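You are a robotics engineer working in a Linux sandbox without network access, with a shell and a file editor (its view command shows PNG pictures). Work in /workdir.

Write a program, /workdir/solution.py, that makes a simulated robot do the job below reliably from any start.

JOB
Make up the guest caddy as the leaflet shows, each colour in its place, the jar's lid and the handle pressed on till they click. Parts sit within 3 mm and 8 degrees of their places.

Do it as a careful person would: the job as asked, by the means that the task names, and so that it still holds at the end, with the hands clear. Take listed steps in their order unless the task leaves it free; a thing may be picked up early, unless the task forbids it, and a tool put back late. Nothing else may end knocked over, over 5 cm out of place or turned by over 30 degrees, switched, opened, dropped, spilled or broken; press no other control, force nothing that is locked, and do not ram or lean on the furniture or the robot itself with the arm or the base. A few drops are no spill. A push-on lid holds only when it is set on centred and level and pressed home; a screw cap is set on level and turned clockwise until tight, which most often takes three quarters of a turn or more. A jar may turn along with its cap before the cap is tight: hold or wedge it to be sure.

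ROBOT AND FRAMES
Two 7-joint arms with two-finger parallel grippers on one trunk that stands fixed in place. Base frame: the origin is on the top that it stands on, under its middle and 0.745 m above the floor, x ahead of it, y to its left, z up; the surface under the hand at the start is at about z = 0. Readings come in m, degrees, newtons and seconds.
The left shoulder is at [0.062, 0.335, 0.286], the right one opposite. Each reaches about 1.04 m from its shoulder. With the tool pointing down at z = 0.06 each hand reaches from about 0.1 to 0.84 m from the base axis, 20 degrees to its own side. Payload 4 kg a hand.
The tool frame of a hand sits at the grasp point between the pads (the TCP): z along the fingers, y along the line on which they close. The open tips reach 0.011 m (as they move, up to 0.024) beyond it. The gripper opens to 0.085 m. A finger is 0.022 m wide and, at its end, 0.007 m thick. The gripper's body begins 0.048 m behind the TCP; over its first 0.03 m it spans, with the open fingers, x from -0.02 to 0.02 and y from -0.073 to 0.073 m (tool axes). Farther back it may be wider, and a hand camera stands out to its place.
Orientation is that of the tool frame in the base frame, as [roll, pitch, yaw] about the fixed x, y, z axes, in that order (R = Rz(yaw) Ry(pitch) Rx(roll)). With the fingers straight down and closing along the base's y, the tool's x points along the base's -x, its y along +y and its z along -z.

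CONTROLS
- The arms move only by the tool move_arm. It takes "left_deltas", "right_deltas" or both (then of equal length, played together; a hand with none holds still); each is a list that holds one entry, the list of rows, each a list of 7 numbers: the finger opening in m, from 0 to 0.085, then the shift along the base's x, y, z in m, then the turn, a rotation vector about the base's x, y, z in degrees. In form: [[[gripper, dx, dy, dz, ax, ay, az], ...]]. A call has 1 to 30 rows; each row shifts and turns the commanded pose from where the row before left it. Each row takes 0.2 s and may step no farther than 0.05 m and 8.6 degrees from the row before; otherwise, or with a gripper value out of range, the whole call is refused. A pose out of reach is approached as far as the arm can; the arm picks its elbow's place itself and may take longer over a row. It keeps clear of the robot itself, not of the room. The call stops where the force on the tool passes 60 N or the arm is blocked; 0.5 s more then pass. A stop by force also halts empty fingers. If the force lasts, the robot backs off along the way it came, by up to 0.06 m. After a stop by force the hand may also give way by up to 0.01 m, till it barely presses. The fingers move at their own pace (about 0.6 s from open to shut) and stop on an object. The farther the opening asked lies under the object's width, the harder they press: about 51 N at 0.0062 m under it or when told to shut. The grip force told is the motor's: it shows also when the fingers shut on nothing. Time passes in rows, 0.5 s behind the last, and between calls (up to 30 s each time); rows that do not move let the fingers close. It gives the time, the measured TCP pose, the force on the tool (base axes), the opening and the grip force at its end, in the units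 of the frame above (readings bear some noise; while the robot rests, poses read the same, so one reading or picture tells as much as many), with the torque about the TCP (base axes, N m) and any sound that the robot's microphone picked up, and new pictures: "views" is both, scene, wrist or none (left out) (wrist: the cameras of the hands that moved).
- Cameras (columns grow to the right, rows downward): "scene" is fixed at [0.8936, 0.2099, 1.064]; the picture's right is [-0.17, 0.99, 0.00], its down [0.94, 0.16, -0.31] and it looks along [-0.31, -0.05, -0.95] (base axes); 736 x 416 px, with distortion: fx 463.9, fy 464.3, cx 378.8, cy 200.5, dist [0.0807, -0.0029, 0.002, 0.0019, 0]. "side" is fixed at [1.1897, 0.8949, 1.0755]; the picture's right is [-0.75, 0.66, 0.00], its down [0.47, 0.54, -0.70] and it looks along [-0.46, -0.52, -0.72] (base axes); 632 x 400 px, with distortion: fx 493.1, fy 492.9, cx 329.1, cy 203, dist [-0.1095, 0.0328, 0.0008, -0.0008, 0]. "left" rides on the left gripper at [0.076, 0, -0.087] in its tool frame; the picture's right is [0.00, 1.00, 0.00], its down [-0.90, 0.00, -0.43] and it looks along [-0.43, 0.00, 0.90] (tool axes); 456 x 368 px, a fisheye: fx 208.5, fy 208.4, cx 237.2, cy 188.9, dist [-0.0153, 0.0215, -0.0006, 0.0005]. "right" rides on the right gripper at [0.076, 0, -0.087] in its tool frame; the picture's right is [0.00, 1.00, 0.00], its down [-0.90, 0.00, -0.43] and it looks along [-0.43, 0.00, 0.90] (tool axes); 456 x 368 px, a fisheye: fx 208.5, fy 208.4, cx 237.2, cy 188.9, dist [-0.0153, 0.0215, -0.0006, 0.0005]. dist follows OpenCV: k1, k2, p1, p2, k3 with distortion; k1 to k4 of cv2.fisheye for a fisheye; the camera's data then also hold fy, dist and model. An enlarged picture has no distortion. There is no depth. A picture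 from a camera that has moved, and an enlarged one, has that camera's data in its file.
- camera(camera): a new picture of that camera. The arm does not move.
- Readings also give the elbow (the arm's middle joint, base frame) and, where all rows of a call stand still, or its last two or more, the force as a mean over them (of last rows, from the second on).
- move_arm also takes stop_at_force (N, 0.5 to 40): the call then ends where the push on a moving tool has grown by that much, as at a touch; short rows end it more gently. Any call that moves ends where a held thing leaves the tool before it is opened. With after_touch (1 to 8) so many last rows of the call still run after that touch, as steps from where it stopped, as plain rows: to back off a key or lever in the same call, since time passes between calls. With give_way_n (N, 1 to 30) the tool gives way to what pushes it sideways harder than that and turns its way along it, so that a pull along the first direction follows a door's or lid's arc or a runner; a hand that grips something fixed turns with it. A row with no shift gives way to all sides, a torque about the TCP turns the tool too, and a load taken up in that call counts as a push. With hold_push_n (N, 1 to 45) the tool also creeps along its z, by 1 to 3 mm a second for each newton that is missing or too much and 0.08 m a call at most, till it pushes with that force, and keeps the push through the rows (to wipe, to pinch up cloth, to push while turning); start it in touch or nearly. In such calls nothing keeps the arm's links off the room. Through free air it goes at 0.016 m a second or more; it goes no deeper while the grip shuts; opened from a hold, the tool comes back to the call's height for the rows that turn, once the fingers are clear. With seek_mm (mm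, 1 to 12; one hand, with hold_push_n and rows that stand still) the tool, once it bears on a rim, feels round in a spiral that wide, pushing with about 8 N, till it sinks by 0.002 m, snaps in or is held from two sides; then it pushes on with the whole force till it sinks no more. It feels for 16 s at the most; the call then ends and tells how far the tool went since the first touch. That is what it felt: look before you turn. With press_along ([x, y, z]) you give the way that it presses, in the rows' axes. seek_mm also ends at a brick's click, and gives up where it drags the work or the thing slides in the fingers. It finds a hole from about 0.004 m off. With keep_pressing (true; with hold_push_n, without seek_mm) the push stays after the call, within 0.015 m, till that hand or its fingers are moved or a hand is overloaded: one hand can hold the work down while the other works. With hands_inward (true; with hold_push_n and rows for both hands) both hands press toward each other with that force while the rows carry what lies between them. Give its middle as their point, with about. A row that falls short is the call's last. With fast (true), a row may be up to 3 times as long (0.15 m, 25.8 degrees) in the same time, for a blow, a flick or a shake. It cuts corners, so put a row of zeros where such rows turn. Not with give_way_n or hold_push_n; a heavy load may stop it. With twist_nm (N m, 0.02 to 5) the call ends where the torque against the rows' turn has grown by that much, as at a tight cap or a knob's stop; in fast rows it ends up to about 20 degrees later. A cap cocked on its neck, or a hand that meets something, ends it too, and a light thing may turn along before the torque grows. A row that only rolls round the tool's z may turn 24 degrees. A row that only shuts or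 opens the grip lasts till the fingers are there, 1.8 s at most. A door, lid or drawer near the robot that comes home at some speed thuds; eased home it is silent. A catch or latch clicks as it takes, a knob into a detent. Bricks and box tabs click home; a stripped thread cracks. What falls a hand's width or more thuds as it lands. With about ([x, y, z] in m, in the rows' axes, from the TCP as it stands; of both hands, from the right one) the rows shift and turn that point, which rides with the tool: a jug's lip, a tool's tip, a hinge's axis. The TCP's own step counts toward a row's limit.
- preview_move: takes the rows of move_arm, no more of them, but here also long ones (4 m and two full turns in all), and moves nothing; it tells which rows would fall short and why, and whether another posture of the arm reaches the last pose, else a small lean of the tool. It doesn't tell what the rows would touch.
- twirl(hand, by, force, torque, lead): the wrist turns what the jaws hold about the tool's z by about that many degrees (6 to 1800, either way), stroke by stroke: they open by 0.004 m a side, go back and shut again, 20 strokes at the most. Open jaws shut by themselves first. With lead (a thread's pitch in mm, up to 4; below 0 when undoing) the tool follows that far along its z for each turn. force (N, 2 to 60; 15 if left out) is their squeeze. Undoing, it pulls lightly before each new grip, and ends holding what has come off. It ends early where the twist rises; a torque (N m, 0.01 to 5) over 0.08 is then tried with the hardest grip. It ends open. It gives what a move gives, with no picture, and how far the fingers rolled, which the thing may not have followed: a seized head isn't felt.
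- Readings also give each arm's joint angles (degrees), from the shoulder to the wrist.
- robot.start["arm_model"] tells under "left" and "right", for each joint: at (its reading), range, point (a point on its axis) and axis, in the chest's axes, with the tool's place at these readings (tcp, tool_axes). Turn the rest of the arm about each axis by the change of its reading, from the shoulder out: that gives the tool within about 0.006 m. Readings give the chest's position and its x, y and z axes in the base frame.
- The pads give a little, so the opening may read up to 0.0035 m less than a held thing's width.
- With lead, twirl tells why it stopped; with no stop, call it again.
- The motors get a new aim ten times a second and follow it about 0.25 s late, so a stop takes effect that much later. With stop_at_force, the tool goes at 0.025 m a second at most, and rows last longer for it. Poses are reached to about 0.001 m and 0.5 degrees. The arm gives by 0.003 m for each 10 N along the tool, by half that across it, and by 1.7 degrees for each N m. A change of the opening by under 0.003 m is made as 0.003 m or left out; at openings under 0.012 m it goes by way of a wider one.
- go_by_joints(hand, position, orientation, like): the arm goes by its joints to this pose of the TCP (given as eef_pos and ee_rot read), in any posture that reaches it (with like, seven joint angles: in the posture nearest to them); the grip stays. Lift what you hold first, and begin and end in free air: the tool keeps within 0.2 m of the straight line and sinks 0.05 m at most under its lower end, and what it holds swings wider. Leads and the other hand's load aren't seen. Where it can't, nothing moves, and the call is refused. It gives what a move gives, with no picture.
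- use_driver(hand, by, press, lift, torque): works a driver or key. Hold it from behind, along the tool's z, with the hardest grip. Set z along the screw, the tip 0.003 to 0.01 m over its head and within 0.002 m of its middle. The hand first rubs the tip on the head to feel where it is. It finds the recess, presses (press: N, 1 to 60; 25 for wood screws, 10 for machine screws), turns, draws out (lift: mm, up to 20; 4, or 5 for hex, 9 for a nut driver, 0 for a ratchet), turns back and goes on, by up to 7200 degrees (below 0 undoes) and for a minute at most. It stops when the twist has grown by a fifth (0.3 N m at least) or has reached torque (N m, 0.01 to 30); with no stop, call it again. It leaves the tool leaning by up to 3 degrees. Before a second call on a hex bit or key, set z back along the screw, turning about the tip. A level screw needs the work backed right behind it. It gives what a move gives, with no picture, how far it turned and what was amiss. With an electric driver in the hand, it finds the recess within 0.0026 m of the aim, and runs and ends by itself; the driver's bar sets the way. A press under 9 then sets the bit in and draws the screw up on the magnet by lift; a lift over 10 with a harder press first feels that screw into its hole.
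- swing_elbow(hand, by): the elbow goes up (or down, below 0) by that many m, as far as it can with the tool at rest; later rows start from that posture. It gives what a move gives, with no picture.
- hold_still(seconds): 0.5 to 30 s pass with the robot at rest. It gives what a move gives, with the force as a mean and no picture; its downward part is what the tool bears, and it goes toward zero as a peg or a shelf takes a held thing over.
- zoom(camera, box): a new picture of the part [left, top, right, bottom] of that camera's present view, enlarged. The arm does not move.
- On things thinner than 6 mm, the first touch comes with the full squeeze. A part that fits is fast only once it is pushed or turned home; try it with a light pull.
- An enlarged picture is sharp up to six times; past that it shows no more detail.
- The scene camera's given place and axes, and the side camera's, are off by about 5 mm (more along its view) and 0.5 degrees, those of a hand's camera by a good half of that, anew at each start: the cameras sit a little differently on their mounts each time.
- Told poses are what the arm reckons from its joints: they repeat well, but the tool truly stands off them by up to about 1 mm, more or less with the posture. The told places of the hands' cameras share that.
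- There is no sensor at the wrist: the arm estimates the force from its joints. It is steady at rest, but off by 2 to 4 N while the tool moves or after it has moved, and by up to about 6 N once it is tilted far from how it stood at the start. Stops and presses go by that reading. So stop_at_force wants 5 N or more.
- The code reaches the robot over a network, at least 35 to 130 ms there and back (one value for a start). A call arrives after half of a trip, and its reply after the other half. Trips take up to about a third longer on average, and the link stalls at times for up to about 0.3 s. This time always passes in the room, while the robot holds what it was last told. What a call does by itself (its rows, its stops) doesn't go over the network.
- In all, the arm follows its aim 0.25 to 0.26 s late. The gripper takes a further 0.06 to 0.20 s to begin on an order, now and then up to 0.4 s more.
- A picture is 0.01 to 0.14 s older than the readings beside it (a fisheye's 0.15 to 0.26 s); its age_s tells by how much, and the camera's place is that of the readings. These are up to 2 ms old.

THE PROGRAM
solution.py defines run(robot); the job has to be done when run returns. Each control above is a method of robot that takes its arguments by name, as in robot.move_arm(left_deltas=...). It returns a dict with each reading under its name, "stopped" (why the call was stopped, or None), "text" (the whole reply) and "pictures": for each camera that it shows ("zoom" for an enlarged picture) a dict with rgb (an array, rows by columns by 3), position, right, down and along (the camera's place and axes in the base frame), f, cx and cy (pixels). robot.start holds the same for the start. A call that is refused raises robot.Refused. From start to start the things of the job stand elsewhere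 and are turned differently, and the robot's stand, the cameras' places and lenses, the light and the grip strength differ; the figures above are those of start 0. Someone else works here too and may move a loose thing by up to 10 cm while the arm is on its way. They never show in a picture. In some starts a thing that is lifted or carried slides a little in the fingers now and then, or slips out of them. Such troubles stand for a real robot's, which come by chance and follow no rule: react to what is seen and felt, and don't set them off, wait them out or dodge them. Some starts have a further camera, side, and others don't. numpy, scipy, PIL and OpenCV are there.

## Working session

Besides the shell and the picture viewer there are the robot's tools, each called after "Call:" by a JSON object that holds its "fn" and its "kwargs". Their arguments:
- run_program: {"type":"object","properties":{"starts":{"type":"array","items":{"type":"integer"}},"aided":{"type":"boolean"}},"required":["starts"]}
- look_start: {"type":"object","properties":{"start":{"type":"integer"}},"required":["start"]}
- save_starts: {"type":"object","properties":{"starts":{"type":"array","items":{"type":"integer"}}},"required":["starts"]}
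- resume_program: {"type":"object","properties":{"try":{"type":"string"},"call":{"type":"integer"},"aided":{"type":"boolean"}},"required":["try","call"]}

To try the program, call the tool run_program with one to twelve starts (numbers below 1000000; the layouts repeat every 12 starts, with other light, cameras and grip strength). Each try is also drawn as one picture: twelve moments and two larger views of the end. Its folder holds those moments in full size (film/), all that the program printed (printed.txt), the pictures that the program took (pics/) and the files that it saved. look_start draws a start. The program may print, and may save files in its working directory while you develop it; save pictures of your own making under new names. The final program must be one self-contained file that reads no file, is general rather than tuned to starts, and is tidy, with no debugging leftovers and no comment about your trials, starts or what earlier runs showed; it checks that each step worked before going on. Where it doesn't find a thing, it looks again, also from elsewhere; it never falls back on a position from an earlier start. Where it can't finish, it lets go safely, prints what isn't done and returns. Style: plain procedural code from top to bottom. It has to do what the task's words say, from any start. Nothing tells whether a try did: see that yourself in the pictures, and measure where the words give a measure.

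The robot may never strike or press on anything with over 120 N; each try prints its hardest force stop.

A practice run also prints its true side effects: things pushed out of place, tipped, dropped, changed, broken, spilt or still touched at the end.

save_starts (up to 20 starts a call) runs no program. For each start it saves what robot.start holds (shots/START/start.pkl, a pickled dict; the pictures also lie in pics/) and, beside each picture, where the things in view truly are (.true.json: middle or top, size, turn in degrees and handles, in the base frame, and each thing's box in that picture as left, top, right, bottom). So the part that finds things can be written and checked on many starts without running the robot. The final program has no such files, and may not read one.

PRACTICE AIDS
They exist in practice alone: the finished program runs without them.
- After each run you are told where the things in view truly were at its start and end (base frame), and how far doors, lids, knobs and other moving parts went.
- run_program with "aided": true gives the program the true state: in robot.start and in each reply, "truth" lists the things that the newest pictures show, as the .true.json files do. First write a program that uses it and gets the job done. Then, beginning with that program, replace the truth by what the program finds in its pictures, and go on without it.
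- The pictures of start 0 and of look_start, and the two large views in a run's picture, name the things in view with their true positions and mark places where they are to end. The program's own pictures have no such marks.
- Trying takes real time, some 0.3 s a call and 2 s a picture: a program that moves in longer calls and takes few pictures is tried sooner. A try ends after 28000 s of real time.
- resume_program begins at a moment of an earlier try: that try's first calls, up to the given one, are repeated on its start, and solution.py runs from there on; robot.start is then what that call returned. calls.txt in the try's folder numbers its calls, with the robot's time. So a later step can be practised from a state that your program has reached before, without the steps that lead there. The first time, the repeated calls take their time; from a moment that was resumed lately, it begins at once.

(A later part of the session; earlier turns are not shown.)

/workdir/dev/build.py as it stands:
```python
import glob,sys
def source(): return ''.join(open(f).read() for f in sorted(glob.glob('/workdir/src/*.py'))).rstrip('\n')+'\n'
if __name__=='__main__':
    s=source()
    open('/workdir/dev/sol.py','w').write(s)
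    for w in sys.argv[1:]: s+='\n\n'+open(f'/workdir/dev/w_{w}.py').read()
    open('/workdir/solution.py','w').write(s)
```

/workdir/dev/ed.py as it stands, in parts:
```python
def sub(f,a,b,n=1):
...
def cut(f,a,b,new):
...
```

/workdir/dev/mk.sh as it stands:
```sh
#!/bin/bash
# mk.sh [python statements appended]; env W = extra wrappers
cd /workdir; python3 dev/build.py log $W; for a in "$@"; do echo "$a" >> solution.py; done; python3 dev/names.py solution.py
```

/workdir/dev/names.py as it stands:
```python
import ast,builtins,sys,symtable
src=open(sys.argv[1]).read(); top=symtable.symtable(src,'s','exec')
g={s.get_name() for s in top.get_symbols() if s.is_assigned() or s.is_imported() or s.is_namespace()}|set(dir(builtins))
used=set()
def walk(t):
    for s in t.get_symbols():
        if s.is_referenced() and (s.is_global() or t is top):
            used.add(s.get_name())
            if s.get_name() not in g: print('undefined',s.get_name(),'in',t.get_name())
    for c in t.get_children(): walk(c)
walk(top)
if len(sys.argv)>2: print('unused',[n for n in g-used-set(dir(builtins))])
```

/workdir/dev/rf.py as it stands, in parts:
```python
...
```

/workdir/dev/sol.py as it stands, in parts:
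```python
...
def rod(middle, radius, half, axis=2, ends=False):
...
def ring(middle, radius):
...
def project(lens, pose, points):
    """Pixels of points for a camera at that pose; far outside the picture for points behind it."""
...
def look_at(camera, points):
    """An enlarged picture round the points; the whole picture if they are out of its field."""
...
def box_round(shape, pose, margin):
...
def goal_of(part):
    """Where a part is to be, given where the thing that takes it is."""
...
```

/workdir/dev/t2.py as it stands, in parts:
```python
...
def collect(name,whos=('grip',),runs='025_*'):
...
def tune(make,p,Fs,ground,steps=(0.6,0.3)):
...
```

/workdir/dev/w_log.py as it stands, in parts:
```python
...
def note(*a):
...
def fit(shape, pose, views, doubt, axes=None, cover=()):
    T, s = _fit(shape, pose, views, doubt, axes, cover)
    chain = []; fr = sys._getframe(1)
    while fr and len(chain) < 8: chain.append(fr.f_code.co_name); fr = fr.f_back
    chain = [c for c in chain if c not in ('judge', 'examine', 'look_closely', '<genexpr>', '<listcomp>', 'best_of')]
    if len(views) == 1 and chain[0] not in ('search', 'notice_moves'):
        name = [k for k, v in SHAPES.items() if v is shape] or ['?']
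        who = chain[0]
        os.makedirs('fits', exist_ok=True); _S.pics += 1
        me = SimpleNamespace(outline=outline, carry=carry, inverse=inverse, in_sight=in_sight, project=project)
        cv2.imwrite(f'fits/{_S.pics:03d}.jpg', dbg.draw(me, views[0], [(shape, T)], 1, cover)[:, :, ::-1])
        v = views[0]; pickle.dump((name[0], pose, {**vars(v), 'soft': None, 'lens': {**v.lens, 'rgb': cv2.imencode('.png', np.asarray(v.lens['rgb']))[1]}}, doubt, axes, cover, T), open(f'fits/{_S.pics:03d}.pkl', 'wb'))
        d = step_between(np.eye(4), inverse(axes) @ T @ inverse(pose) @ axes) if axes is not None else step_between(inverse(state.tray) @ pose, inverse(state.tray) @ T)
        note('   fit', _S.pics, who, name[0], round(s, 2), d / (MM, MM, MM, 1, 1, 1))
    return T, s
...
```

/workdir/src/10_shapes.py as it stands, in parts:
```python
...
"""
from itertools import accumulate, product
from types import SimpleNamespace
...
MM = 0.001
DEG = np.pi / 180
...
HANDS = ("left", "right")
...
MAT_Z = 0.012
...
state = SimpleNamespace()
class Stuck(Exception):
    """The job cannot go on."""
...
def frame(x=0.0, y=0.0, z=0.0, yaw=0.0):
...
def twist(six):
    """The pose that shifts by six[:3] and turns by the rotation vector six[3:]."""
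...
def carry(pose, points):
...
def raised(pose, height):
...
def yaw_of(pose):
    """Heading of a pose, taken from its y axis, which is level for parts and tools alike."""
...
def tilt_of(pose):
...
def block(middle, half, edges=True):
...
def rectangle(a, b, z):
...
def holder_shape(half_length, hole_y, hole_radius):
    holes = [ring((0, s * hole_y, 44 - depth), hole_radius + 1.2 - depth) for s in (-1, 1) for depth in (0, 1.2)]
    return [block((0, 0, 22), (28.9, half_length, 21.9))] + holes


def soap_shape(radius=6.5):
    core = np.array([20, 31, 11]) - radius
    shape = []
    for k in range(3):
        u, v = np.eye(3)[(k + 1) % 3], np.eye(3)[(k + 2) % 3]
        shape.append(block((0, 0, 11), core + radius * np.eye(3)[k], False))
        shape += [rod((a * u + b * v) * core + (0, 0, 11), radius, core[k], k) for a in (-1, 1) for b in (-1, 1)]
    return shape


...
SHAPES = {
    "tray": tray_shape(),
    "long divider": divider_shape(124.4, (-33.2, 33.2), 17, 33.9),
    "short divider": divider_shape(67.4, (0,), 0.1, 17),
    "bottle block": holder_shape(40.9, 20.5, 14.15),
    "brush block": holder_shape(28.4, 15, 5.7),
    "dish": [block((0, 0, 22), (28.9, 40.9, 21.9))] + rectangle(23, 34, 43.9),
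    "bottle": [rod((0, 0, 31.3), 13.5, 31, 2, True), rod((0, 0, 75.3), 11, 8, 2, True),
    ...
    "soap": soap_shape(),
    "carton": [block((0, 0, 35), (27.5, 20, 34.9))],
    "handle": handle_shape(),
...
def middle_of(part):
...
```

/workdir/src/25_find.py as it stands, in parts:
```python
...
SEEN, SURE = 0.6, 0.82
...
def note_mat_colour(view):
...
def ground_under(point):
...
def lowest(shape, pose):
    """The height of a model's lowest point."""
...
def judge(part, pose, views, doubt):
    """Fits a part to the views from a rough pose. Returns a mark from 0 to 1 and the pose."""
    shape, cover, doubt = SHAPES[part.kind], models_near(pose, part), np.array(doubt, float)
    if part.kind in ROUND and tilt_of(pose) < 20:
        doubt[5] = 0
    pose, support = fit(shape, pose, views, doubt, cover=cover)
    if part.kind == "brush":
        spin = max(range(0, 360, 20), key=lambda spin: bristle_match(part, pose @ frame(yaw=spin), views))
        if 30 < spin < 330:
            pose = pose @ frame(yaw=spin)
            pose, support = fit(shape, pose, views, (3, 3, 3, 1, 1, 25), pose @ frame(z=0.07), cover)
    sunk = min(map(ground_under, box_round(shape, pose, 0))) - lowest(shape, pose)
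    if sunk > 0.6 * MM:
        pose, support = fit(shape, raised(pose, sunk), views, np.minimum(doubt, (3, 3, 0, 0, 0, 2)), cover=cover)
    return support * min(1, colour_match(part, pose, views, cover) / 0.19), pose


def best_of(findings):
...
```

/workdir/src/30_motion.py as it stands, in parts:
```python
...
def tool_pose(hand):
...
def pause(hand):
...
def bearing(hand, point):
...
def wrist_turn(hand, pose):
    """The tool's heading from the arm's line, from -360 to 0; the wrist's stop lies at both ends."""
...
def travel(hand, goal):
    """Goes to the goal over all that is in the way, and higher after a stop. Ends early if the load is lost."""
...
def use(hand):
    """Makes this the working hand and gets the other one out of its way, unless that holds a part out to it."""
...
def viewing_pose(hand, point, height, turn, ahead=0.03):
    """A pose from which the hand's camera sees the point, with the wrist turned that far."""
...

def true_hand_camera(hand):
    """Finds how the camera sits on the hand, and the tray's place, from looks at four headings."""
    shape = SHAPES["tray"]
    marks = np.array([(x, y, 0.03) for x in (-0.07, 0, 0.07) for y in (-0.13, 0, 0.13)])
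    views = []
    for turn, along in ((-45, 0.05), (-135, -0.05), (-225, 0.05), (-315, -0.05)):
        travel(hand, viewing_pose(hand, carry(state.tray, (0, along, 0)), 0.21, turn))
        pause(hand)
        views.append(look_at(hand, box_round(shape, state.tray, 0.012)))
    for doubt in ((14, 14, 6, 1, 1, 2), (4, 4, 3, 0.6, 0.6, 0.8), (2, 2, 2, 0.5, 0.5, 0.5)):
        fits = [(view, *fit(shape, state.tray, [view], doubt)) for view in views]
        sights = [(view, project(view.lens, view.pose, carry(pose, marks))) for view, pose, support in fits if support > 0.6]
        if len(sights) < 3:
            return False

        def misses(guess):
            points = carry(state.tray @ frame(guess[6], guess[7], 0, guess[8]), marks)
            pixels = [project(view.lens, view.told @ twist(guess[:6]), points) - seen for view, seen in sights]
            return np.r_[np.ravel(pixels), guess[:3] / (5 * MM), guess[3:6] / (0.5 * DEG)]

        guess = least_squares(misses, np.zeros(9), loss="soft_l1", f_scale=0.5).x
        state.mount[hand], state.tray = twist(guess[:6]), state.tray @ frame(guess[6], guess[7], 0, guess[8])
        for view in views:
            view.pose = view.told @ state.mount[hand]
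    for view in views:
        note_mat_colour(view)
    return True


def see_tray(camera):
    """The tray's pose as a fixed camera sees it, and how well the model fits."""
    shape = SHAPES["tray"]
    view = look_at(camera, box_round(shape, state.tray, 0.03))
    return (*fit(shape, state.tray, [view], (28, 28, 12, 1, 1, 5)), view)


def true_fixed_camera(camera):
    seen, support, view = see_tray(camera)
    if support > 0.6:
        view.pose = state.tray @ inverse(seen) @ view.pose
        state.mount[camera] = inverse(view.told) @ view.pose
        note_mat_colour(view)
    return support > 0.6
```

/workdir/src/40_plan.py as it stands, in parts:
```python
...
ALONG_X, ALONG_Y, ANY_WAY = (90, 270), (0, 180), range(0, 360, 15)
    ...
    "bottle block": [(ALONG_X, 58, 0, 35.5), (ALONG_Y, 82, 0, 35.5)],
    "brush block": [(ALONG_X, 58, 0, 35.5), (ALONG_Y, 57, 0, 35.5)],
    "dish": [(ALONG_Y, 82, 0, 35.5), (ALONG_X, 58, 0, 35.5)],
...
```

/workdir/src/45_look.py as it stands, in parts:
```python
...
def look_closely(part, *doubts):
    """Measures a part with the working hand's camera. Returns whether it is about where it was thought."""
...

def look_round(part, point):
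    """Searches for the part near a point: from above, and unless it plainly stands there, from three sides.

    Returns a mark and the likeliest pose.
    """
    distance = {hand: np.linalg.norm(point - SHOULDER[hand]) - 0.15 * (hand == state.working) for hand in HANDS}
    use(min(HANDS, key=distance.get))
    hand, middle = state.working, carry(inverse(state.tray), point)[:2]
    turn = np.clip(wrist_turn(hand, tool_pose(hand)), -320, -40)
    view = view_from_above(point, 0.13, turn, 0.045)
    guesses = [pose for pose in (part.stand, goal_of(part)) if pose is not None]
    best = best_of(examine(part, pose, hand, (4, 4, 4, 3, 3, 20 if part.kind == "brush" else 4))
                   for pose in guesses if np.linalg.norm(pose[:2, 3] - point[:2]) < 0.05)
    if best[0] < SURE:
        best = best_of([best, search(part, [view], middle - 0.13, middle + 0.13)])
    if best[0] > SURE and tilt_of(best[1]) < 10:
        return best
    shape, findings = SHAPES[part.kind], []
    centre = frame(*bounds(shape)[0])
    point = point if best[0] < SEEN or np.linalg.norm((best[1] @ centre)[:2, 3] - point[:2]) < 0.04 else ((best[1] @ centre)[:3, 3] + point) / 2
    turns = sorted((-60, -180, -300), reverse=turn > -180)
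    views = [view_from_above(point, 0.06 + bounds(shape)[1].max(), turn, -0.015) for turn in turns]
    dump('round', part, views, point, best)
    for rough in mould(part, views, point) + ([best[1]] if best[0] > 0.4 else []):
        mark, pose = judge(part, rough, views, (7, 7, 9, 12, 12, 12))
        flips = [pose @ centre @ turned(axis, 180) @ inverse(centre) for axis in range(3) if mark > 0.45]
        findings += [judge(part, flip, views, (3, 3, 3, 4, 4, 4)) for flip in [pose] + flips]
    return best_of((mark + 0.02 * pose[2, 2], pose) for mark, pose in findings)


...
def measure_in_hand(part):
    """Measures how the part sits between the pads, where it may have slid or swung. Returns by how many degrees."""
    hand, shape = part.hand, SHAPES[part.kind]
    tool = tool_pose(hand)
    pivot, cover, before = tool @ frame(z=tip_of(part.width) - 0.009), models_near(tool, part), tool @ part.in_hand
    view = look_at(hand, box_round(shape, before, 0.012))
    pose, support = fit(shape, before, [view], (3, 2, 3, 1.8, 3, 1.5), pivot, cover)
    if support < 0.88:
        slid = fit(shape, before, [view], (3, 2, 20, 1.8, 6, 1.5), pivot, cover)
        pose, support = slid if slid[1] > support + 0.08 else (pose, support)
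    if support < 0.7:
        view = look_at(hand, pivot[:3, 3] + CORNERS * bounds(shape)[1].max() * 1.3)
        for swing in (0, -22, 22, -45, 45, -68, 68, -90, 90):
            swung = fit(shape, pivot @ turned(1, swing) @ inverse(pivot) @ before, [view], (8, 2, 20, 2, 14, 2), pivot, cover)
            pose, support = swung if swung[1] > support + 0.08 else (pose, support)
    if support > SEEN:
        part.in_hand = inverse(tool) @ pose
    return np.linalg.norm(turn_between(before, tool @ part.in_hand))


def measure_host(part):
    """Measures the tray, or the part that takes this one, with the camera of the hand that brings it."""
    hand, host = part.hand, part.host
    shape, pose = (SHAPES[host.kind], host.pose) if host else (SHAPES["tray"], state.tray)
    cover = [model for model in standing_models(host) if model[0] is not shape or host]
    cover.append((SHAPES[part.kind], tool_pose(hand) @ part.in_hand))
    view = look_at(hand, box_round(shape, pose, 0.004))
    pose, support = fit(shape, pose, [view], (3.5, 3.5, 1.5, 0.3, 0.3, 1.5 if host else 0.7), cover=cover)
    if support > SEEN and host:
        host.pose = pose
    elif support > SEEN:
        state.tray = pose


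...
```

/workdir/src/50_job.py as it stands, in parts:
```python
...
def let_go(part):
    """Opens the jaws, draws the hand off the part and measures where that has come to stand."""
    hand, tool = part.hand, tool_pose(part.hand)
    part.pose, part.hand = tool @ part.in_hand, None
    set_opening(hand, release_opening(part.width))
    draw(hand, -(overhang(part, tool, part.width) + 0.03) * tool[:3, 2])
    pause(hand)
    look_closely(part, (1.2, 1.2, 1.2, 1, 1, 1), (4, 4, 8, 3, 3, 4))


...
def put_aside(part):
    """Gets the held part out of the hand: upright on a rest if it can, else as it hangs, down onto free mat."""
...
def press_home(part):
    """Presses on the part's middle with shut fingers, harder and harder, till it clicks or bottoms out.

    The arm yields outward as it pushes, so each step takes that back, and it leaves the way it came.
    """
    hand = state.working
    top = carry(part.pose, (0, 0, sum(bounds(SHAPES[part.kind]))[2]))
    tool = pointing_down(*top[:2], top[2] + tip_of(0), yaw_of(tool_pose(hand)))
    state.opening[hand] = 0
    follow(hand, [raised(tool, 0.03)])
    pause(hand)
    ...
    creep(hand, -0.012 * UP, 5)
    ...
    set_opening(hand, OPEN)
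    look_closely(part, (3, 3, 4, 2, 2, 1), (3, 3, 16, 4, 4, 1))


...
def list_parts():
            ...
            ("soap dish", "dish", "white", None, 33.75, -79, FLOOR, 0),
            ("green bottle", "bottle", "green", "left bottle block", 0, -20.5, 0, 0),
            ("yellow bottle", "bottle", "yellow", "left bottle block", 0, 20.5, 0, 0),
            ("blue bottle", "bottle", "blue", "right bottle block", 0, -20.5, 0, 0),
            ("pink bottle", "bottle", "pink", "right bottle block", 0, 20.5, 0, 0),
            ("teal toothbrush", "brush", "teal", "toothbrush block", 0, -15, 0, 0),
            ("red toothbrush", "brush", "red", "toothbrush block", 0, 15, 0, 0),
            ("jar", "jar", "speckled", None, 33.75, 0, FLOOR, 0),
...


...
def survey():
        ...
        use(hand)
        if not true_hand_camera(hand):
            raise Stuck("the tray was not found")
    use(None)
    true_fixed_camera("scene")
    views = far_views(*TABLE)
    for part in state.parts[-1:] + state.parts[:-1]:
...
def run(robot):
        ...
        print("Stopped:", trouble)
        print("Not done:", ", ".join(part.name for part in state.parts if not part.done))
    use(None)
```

```bash
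cd /workdir/dev; cat ed.py; cat > e1.py <<'E'
from ed import *
sub('10_shapes.py','''[block((0, 0, 22), (28.9, 40.9, 21.9))] + rectangle(23, 34, 43.9)''','''[block((0, 0, 21.9), (28.5, 40.5, 21.6))] + rectangle(23, 34.3, 43.2)''')
sub('10_shapes.py','''from itertools import accumulate''','''from contextlib import suppress
from itertools import accumulate''')
sub('25_find.py','''            pose = pose @ frame(yaw=spin)
            pose, support = fit(shape, pose, views, (3, 3, 3, 1, 1, 25), pose @ frame(z=0.07), cover)
    sunk = min(map(ground_under, box_round(shape, pose, 0))) - lowest(shape, pose)
    if sunk > 0.6 * MM:
        pose, support = fit(shape, raised(pose, sunk), views, np.minimum(doubt, (3, 3, 0, 0, 0, 2)), cover=cover)
''','''            spun = fit(shape, pose @ frame(yaw=spin), views, (3, 3, 3, 1, 1, 25), pose @ frame(z=0.07), cover)
            pose, support = spun if spun[1] > support - 0.06 else (pose, support)
    sunk = min(map(ground_under, box_round(shape, pose, 0))) - lowest(shape, pose)
    if sunk > 0.6 * MM:
        pose, held_up = fit(shape, raised(pose, sunk), views, np.minimum(doubt, (3, 3, 0, 0, 0, 2)), cover=cover)
        support = max(held_up, support - 0.05 * sunk / MM)
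''')
cut('30_motion.py','def true_hand_camera','def true_fixed_camera','''def see_tray(camera):
    """The tray's pose as a camera sees it, how well the model fits, and the view.

    One edge of a wall is easily taken for the other, so the fit is also tried a wall's thickness aside.
    """
    shape = SHAPES["tray"]
    view = look_at(camera, box_round(shape, state.tray, 0.03))
    pose = fit(shape, state.tray, [view], (28, 28, 12, 1, 1, 5))[0]
    fits = [fit(shape, pose @ frame(x, y), [view], (5, 5, 5, 0.6, 0.6, 1)) for x, y in product((0, -0.009, 0.009), repeat=2)]
    return (*max(fits, key=lambda found: found[1]), view)


def true_hand_camera(hand):
    """Finds how the camera sits on the hand, and the tray's place, from looks at four headings."""
    shape = SHAPES["tray"]
    marks = np.array([(x, y, 0.03) for x in (-0.07, 0, 0.07) for y in (-0.13, 0, 0.13)])
    fits = []
    for turn, along in ((-45, 0.05), (-135, -0.05), (-225, 0.05), (-315, -0.05)):
        travel(hand, viewing_pose(hand, carry(state.tray, (0, along, 0)), 0.21, turn))
        pause(hand)
        fits.append(see_tray(hand))
        if fits[-1][1] > SEEN:
            state.tray = frame(*fits[-1][0][:2, 3], MAT_Z, yaw_of(fits[-1][0]))
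    views = [view for _, _, view in fits]
    for doubt in ((4, 4, 3, 0.6, 0.6, 0.8), (2, 2, 2, 0.5, 0.5, 0.5), (1, 1, 1, 0.3, 0.3, 0.3)):
        least = max(SEEN, max(support for _, support, _ in fits) - 0.13)
        sights = [(view, project(view.lens, view.pose, carry(pose, marks))) for pose, support, view in fits if support > least]
        if len(sights) < 3:
            return False

        def misses(guess):
            points = carry(state.tray @ frame(guess[6], guess[7], 0, guess[8]), marks)
            pixels = [project(view.lens, view.told @ twist(guess[:6]), points) - seen for view, seen in sights]
            return np.r_[np.ravel(pixels), guess[:3] / (5 * MM), guess[3:6] / (0.5 * DEG)]

        guess = least_squares(misses, np.zeros(9), loss="soft_l1", f_scale=0.5).x
        state.mount[hand], state.tray = twist(guess[:6]), state.tray @ frame(guess[6], guess[7], 0, guess[8])
        for view in views:
            view.pose = view.told @ state.mount[hand]
        fits = [(*fit(shape, state.tray, [view], doubt), view) for view in views]
    for view in views:
        note_mat_colour(view)
    note('trued', hand, guess[:3] / MM, guess[3:6] / DEG, np.abs(misses(np.r_[guess[:6], 0, 0, 0])).max(), [round(f[1], 2) for f in fits])
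    return np.abs(guess[3:6]).max() < 1.3 * DEG


''')
sub('30_motion.py','''    if support > 0.6:
        view.pose = state.tray''','''    if support > SEEN:
        view.pose = state.tray''')
sub('30_motion.py','''    return support > 0.6''','''    return support > SEEN''')
sub('50_job.py','''        if not true_hand_camera(hand):
            raise Stuck("the tray was not found")
    use(None)
    true_fixed_camera("scene")
''','''        if not any(true_hand_camera(hand) for _ in range(3)):
            raise Stuck("the tray was not found")
    use(None)
    if not any(true_fixed_camera("scene") for _ in range(3)):
        raise Stuck("the scene camera does not show the tray")
''')
sub('45_look.py','''def look_round(''','''def look_after(part, *doubts):
    """Measures a part that the hand has just left. It looks across a divider, whose height and slope don't show edge on."""
    hand, point = state.working, middle_of(part)
    if "divider" not in part.kind or tilt_of(part.pose) > 30:
        return look_closely(part, *doubts)
    turns = (yaw_of(part.pose) - bearing(hand, point) + 90) % 180 - np.array([450, 270, 90])
    turn = min(turns[(turns > -325) & (turns < -35)], key=lambda turn: abs(turn - wrist_turn(hand, tool_pose(hand))))
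    travel(hand, viewing_pose(hand, point, 0.11, turn, 0))
    pause(hand)
    view = look_at(hand, box_round(SHAPES[part.kind], part.pose, 0.016))
    sunk = raised(part.pose, ground_under(point) - lowest(SHAPES[part.kind], part.pose))
    mark, pose = best_of(judge(part, pose, [view], doubt) for pose in (part.pose, sunk)
                         for doubt in ((1.5, 1.5, 2, 1, 1, 1), (4, 4, 12, 7, 7, 2)))
    part.pose, part.sure = (pose, True) if mark > SEEN else (part.pose, False)
    return part.sure


def look_round(''')
sub('50_job.py','''    look_closely(part, (1.2, 1.2''','''    look_after(part, (1.2, 1.2''')
sub('50_job.py','''    look_closely(part, (3, 3, 4, 2, 2, 1)''','''    look_after(part, (3, 3, 4, 2, 2, 1)''')
sub('45_look.py','''    pose, support = fit(shape, pose, [view], (3.5, 3.5, 1.5, 0.3, 0.3, 1.5 if host else 0.7), cover=cover)
''','''    fits = [fit(shape, guess, [view], (3.5, 3.5, 1.5, 0.3, 0.3, 1.5 if host else 0.7), cover=cover)
            for guess in ([pose, goal_of(host)] if host else [pose])]
    pose, support = max(fits, key=lambda found: found[1])
''')
sub('50_job.py','''        print("Not done:", ", ".join(part.name for part in state.parts if not part.done))
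    use(None)''','''        print("Not done:", ", ".join(part.name for part in state.parts if not part.done))
    for part in filter(None, map(load_of, HANDS)):
        with suppress(Stuck, robot.Refused):
            use(part.hand)
            put_aside(part)
    with suppress(Stuck, robot.Refused):
        use(None)''')
E
python3 e1.py; sed -i "s/if len(views) == 1 and chain\[0\] not in ('search', 'notice_moves'):/if len(views) == 1 and chain[0] not in ('search', 'notice_moves', 'see_tray', 'true_hand_camera'):/" w_log.py; ./mk.sh; cat w_drop.py; N=200 python3 sm.py 025_start20 | tail -n +80 | grep -v "measure_in_hand" | cut -c1-170
```

```text
def sub(f,a,b,n=1):
    f='/workdir/'+f; s=open(f).read(); assert a in s,(f,a); open(f,'w').write(s.replace(a,b) if n==0 else s.replace(a,b,n))
def cut(f,a,b,new):
    f='/workdir/'+f; s=open(f).read(); i=s.index(a); j=s.index(b,i) if b else len(s); open(f,'w').write(s[:i]+new+s[j:])
DROPS = {}
_put = put
def put(part, goal, final):
    d = DROPS.pop(part.name, None)
    if not d: return _put(part, goal, final)
    hand = part.hand
    poses = [state.tray @ frame(d[0] * MM, d[1] * MM, d[2] * MM, d[3]) @ turned(1, s * d[4]) for s in (1, -1)]
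    tools = [pose @ t @ inverse(part.in_hand) for pose in poses for t in symmetries('bottle' if part.kind == 'brush' else part.kind)]
    tool = min(tools, key=lambda t: abs(wrist_turn(hand, t) + 180) + 1000 * (not reaches(hand, t)) + 1000 * stretch(hand, t))
    travel(hand, tool); note('DROP', part.name)
    if part.hand and feels(hand, part): set_opening(hand, part.width + .03); pause(hand)
    still_held(part)
  <teal toothbrus> [701] plan over None
  <teal toothbrus> [712] fit 170 let_go brush 0.52 [1.18 -1.41 -0.05 -0.3 -0.25 0.37]
  <teal toothbrus> [712] fit 171 let_go brush 0.59 [-0.1 1.09 0.28 0.02 -0.32 -18.97]
  <teal toothbrus> [712] fit 172 let_go brush 0.52 [0.71 -0.75 0. -0. -0. -0.3 ]
  <teal toothbrus> [712] fit 173 let_go brush 0.64 [1.82 -1.96 -0.43 -0.09 0.22 1.81]
  <teal toothbrus> [712] fit 174 let_go brush 0.6 [-0.11 0.04 -0.1 -0. -0.13 -15.49]
  <teal toothbrus> [712] fit 175 let_go brush 0.58 [0.65 -0.63 0. -0. -0. -0.83]
  <teal toothbrus> [733] dump round 2 teal toothbrush
  <teal toothbrus> [733] find_again teal toothbrush 0.7893 [-43.31 -231.26 11.7 45.69 100.12 92.9 ]
  <teal toothbrus> [733] plan teal toothbrush offer right 0.01 0.023 9.8756
  <teal toothbrus> [769] dump round 3 teal toothbrush
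  <teal toothbrus> [769] find_again teal toothbrush 0.7621 [-42.14 -231.18 11.69 45.72 100.46 93.6 ]
  <teal toothbrus> [769] plan teal toothbrush offer right 0.01 0.023 9.8653
  <teal toothbrus> [807] dump round 4 teal toothbrush
  <teal toothbrus> [807] find_again teal toothbrush 0.7827 [-41.93 -231.19 10.31 45.17 100.28 94.28]
  <teal toothbrus> [807] plan teal toothbrush offer right 0.01 0.023 9.8929
  <teal toothbrus> [823] ! move_arm ['stopped in row 2 (right hand): the held thing left the tool']
  <teal toothbrus> [823] LOST teal toothbrush [-40.26 -233.68 23.4 44.44 100.87 95.11]
  <teal toothbrus> [846] dump round 5 teal toothbrush
  <teal toothbrus> [846] find_again teal toothbrush 0.7572 [-36.38 -237.39 5.37 22.47 97.27 91.21]
  <teal toothbrus> [846] plan teal toothbrush offer right 0.01 0.023 9.9395
  <teal toothbrus> [874] plan over ('place', np.float64(13.588540307865022), array([0. , -0. , 0.13]))
  <teal toothbrus> [880] fit 194 grip brush 0.58 [-3.85 8.47 -0.18 0.1 -0.03 20.12]
  <teal toothbrus> [880] fit 195 grip brush 0.39 [-1.46 12.99 -0.34 -1.03 -0.21 0.27]
  <teal toothbrus> [880] fit 196 grip brush 0.37 [1.42 2.66 0.21 0.04 -0.08 6.84]
  <teal toothbrus> [881] plan over ('place', np.float64(13.583937049556704), array([0. , -0. , 0.13]))
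  <teal toothbrus> [884] fit 199 grip brush 0.54 [-4.03 8.87 -0.13 0.4 0.08 21.98]
  <teal toothbrus> [884] fit 200 grip brush 0.39 [7.54 11.05 0.11 -0.72 -0.22 -7.63]
  <teal toothbrus> [884] fit 201 grip brush 0.34 [0.06 0.84 0.32 -0.12 -0.14 -7.63]
  <teal toothbrus> [885] plan over ('place', np.float64(13.5792578617523), array([0. , -0. , 0.13]))
  <teal toothbrus> [888] fit 204 grip brush 0.5 [-3.29 9.41 -0.05 0.98 0.05 12.16]
  <teal toothbrus> [888] fit 205 grip brush 0.41 [6.4 11.37 0.21 -0.84 -0.12 -5.52]
  <teal toothbrus> [888] fit 206 grip brush 0.33 [-0.23 0.73 0.12 -0.1 -0.14 -2.68]
  <teal toothbrus> [889] plan over ('place', np.float64(13.575324096149753), array([0. , -0. , 0.13]))
  <teal toothbrus> [892] fit 209 grip brush 0.44 [3.46 10.6 0.65 0.69 0.51 19.13]
  <teal toothbrus> [892] fit 210 grip brush 0.45 [-2.01 -0.8 -0.83 0.19 0.04 -22.32]
  <teal toothbrus> [892] fit 211 grip brush 0.29 [23.31 8.08 0.43 -0.39 0.34 -7.14]
  <teal toothbrus> [892] fit 212 grip brush 0.34 [-0.41 0.06 -0.21 0.08 -0.06 -1.34]
  <teal toothbrus> [906] fit 213 let_go brush 0.47 [-0.06 -0.1 -0.01 -0.02 -0.07 0.67]
  <teal toothbrus> [906] plan teal toothbrush offer right 0.01 0.023 9.947
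  <teal toothbrus> [913] fit 216 grip brush 0.68 [0.16 -0.61 0.13 0.14 -0.03 0.36]
  <teal toothbrus> [931] fit 229 let_go brush 0.51 [0.53 -0.67 0.02 -0.27 -0.23 0.05]
  <teal toothbrus> [931] fit 230 let_go brush 0.71 [0.49 -0.2 0.02 0.26 0.49 24.87]
  <teal toothbrus> [931] fit 231 let_go brush 0.36 [-0.24 0.22 -0. 0. 0. 0.02]
  <teal toothbrus> [931] fit 232 let_go brush 0.53 [1.15 -2.79 0.17 0.86 0.26 -0.41]
  <teal toothbrus> [931] fit 233 let_go brush 0.26 [-0.2 0.53 -0. 0. 0. 0.02]
  <teal toothbrus> [951] dump round 6 teal toothbrush
  <teal toothbrus> [951] find_again teal toothbrush 0.781 [-41.51 -232.37 11.75 -102.52 -61.29 -110.27]
  <teal toothbrus> [951] plan teal toothbrush offer right 0.01 0.023 9.8729
  <teal toothbrus> [959] fit 234 grip brush 0.71 [1.4 -0.57 -0.08 -0.03 0.06 -1.86]
  <teal toothbrus> [991] dump round 7 teal toothbrush
  <teal toothbrus> [991] find_again teal toothbrush 0.7603 [-41.16 -232.32 11.92 44.72 102.3 95.95]
  <teal toothbrus> [991] plan teal toothbrush offer right 0.01 0.023 9.8573
  <teal toothbrus> [1031] dump round 8 teal toothbrush
  <teal toothbrus> [1031] find_again teal toothbrush 0.7663 [-40.98 -233.41 8.97 89.72 89.32 127.32]
  <teal toothbrus> [1031] plan teal toothbrush offer right 0.01 0.023 9.9414
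  <teal toothbrus> [1039] fit 237 grip brush 0.7 [2.83 -0.61 -0.31 0.01 -0. -0.23]
  <teal toothbrus> [1039] plan teal toothbrush offer right 0.01 0.023 9.9412
  <teal toothbrus> [1076] dump round 9 teal toothbrush
  <teal toothbrus> [1076] find_again teal toothbrush 0.7635 [-35.34 -235.29 9.42 39.94 104.71 99.38]
  <teal toothbrus> [1076] plan teal toothbrush offer right 0.01 0.023 9.8808
  <teal toothbrus> [1099] plan over ('place', np.float64(14.114896673150826), array([0. , -0. , 0.13]))
  <teal toothbrus> [1105] plan over ('place', np.float64(14.116217175593462), array([0. , -0. , 0.13]))
  <jar> [1175] fit 267 grip jar 0.56 [-1.14 -2.55 -1.01 2.28 -2.6 0.01]
  <jar> [1175] fit 268 grip jar 0.52 [0.67 0.55 -0. -0. -0. -0. ]
  <soap> [1225] fit 276 let_go soap 0.43 [0.18 0.08 -0.02 -0.06 -0.06 0.39]
  <soap> [1225] fit 277 let_go soap 0.38 [-0.04 -0.39 0. -0. 0. 0.33]
  <soap> [1225] fit 278 let_go soap 1.0 [-0.04 0.37 -0.78 -0.05 -0.33 3.24]
  <soap> [1225] fit 279 let_go soap 0.56 [-0.15 -0.62 0. -0. 0. 0.03]
  <soap> [1229] find_again soap 0.8737 [-5.07 -219.44 0.03 -0.08 -0. 3.29]
  <white carton> [1366] over teal toothbrush True
  <white carton> [1367] over red toothbrush True
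  <white carton> [1368] over soap True
  <white carton> [1369] over orange carton True
  <white carton> [1370] over white carton TrueTraceback (most recent call last):
  File "/workdir/dev/e1.py", line 2, in <module>
    sub('10_shapes.py','''[block((0, 0, 22), (28.9, 40.9, 21.9))] + rectangle(23, 34, 43.9)''','''[block((0, 0, 21.9), (28.5, 40.5, 21.6))] + rectangle(23, 34.3, 43.2)''')
    ~~~^^^^^^^^^^^^^^^^^^^^^^^^^^^^^^^^^^^^^^^^^^^^^^^^^^^^^^^^^^^^^^^^^^^^^^^^^^^^^^^^^^^^^^^^^^^^^^^^^^^^^^^^^^^^^^^^^^^^^^^^^^^^^^^^^^^^^^^^^^^^^^^^^^^^^^^^^^^^^^^^^^^^
  File "/workdir/dev/ed.py", line 2, in sub
    f='/workdir/'+f; s=open(f).read(); assert a in s,(f,a); open(f,'w').write(s.replace(a,b) if n==0 else s.replace(a,b,n))
                       ~~~~^^^
FileNotFoundError: [Errno 2] No such file or directory: '/workdir/10_shapes.py'
```

```bash
cd /workdir/dev; cat > ed.py <<'E'
import os
def path(f): return '/workdir/'+f if os.path.exists('/workdir/'+f) else '/workdir/src/'+f
def sub(f,a,b,n=1):
    f=path(f); s=open(f).read(); assert a in s,(f,a); open(f,'w').write(s.replace(a,b) if n==0 else s.replace(a,b,n))
def cut(f,a,b,new):
    f=path(f); s=open(f).read(); i=s.index(a); j=s.index(b,i) if b else len(s); open(f,'w').write(s[:i]+new+s[j:])
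E
python3 e1.py; ./mk.sh; cat > t3.py <<'E'
from t2 import *
for name in SHAPES:
    Fs=collect(name)
    r=[]
    for F in Fs:
        if abs(F.T[2,3]-MAT_Z)>.004 or tilt_of(F.T)>5: continue
        T=frame(*F.T[:2,3],MAT_Z,yaw_of(F.T))
        a=fit(SHAPES[name],T,[F.view],(2,2,3,1,1,1),cover=F.cover); b=fit(SHAPES[name],T,[F.view],(2,2,0,0,0,1),cover=F.cover)
        r.append(((a[0][2,3]-MAT_Z)/MM,a[1],b[1]))
    if r: print(name,len(r),np.mean(r,0),np.min(r,0))
E
timeout 500 python3 -u t3.py
```

```text
long divider 7 [-0.48  1.    0.98] [-0.88  0.98  0.95]
short divider 11 [-0.05  1.    0.99] [-0.54  0.99  0.96]
bottle block 13 [-0.84  0.92  0.86] [-1.22  0.9   0.76]
brush block 6 [-0.78  0.94  0.89] [-0.97  0.9   0.83]
dish 6 [-0.34  0.93  0.88] [-0.68  0.85  0.71]
bottle 30 [-0.39  0.92  0.87] [-1.04  0.84  0.62]
brush 26 [-0.13  0.86  0.85] [-0.79  0.71  0.71]
jar 4 [-0.7   0.9   0.84] [-0.94  0.81  0.73]
lid 5 [-0.41  0.95  0.95] [-0.66  0.86  0.86]
soap 7 [-1.13  0.95  0.86] [-2.31  0.86  0.59]
carton 8 [-0.89  0.96  0.9 ] [-1.1   0.82  0.72]
handle 4 [-0.33  0.81  0.8 ] [-0.44  0.76  0.75]
```

```bash
cd /workdir/dev; cat > t4.py <<'E'
from t2 import *
def on(name): return [F for F in collect(name) if abs(F.T[2,3]-MAT_Z)<.004 and tilt_of(F.T)<5 and not(F.view.camera=='right' and abs(F.view.pose[0,1]-F.view.told[0,1])>.02)][:9]
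def holder(a,b,h,hy,hr):
    return [block((0,0,h/2+.15),(a,b,h/2-.15))]+[ring((0,s*hy,h-d),hr+1.2-d) for s in(-1,1) for d in(0,1.2)]
def soap(a,b,h,radius):
    core=np.array([a,b,h/2])-radius; shape=[]
    for k in range(3):
        u, v = np.eye(3)[(k + 1) % 3], np.eye(3)[(k + 2) % 3]
        shape.append(block((0, 0, h/2), core + radius * np.eye(3)[k], False))
        shape += [rod((i * u + j * v) * core + (0, 0, h/2), radius, core[k], k) for i in (-1, 1) for j in (-1, 1)]
    return shape
st=(.4,.2)
tune(holder,(28.7,40.7,43.7,20.5,14.15),on('bottle block'),MAT_Z,st)
tune(holder,(28.7,28.2,43.7,15,5.7),on('brush block'),MAT_Z,st)
tune(lambda a,b,h:[block((0,0,h/2+.15),(a,b,h/2-.15))],(27.3,19.8,69.5),on('carton'),MAT_Z,st)
tune(soap,(19.8,30.8,21.6,6.5),on('soap'),MAT_Z,(.6,.3))
E
timeout 570 python3 -u t4.py
```

```text
[28.7  40.7  43.7  20.5  14.15] (np.float64(0.9215686274509804), array([0.88, 0.91, 0.9 , 0.94, 0.92, 0.92, 0.93, 0.96, 0.93]))
[28.7  40.7  44.1  20.5  14.15] (np.float64(0.9300813008130082), array([0.92, 0.91, 0.91, 0.94, 0.94, 0.93, 0.93, 0.97, 0.93]))
[28.5  40.7  43.9  20.9  14.15] (np.float64(0.9482384823848238), array([0.93, 0.93, 0.9 , 0.96, 0.97, 0.95, 0.97, 0.97, 0.94]))
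[28.7 28.2 43.7 15.   5.7] (np.float64(0.8697333392004576), array([0.82, 0.93, 0.79, 0.96, 0.87, 0.84]))
[28.7 28.6 43.7 15.4  5.7] (np.float64(0.9544883764692259), array([0.96, 0.95, 0.93, 0.99, 0.94, 0.95]))
[28.5 28.6 43.7 15.4  5.7] (np.float64(0.9577796595449019), array([0.96, 0.97, 0.94, 0.99, 0.94, 0.94]))
[27.3 19.8 69.5] (np.float64(0.9498031496062992), array([0.99, 0.97, 0.99, 0.99, 0.91, 0.91, 1.  , 0.85]))
[27.3 19.8 69.9] (np.float64(0.9527559055118111), array([1.  , 0.94, 0.99, 0.99, 1.  , 0.86, 0.99, 0.85]))
[27.3 19.8 69.7] (np.float64(0.9571850393700787), array([0.99, 0.97, 0.99, 0.99, 1.  , 0.87, 1.  , 0.85]))
[19.8 30.8 21.6  6.5] (np.float64(0.9674949210074703), array([1.  , 1.  , 0.9 , 0.98, 1.  , 0.93]))
[19.8 30.8 21.6  6.5] (np.float64(0.9674949210074703), array([1.  , 1.  , 0.9 , 0.98, 1.  , 0.93]))
[19.8 30.8 21.6  6.5] (np.float64(0.9674949210074703), array([1.  , 1.  , 0.9 , 0.98, 1.  , 0.93]))
```

```bash
cd /workdir/dev; cat > e1.py <<'E'
from ed import *
sub('10_shapes.py','''    holes = [ring((0, s * hole_y, 44 - depth), hole_radius + 1.2 - depth) for s in (-1, 1) for depth in (0, 1.2)]
    return [block((0, 0, 22), (28.9, half_length, 21.9))] + holes''','''    holes = [ring((0, s * hole_y, 43.8 - depth), hole_radius + 1.2 - depth) for s in (-1, 1) for depth in (0, 1.2)]
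    return [block((0, 0, 22), (28.6, half_length, 21.8))] + holes''')
sub('10_shapes.py','holder_shape(40.9, 20.5, 14.15)','holder_shape(40.7, 20.75, 14.15)')
sub('10_shapes.py','holder_shape(28.4, 15, 5.7)','holder_shape(28.6, 15.35, 5.7)')
sub('10_shapes.py','(27.5, 20, 34.9)','(27.3, 19.8, 34.75)')
sub('10_shapes.py','''    core = np.array([20, 31, 11]) - radius''','''    core = np.array([19.8, 30.8, 10.8]) - radius''')
sub('10_shapes.py','block((0, 0, 11), core','block((0, 0, 10.8), core')
sub('10_shapes.py','core + (0, 0, 11)','core + (0, 0, 10.8)')
sub('50_job.py','0, -20.5, 0, 0','0, -20.6, 0, 0',0)
sub('50_job.py','0, 20.5, 0, 0','0, 20.6, 0, 0',0)
sub('50_job.py','0, -15, 0, 0','0, -15.3, 0, 0',0)
sub('50_job.py','0, 15, 0, 0','0, 15.3, 0, 0',0)
sub('40_plan.py','(ALONG_Y, 57, 0, 35.5)','(ALONG_Y, 58, 0, 35.5)')
sub('25_find.py','''    if part.kind == "brush":
        spin = max(''','''    if part.kind == "brush block":
        crosswise = fit(shape, pose @ frame(yaw=90), views, (2, 2, 2, 1, 1, 2), cover=cover)
        pose, support = crosswise if crosswise[1] > support else (pose, support)
    if part.kind == "brush":
        spin = max(''')
E
python3 e1.py; ./mk.sh
```

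```text
(no output)
```

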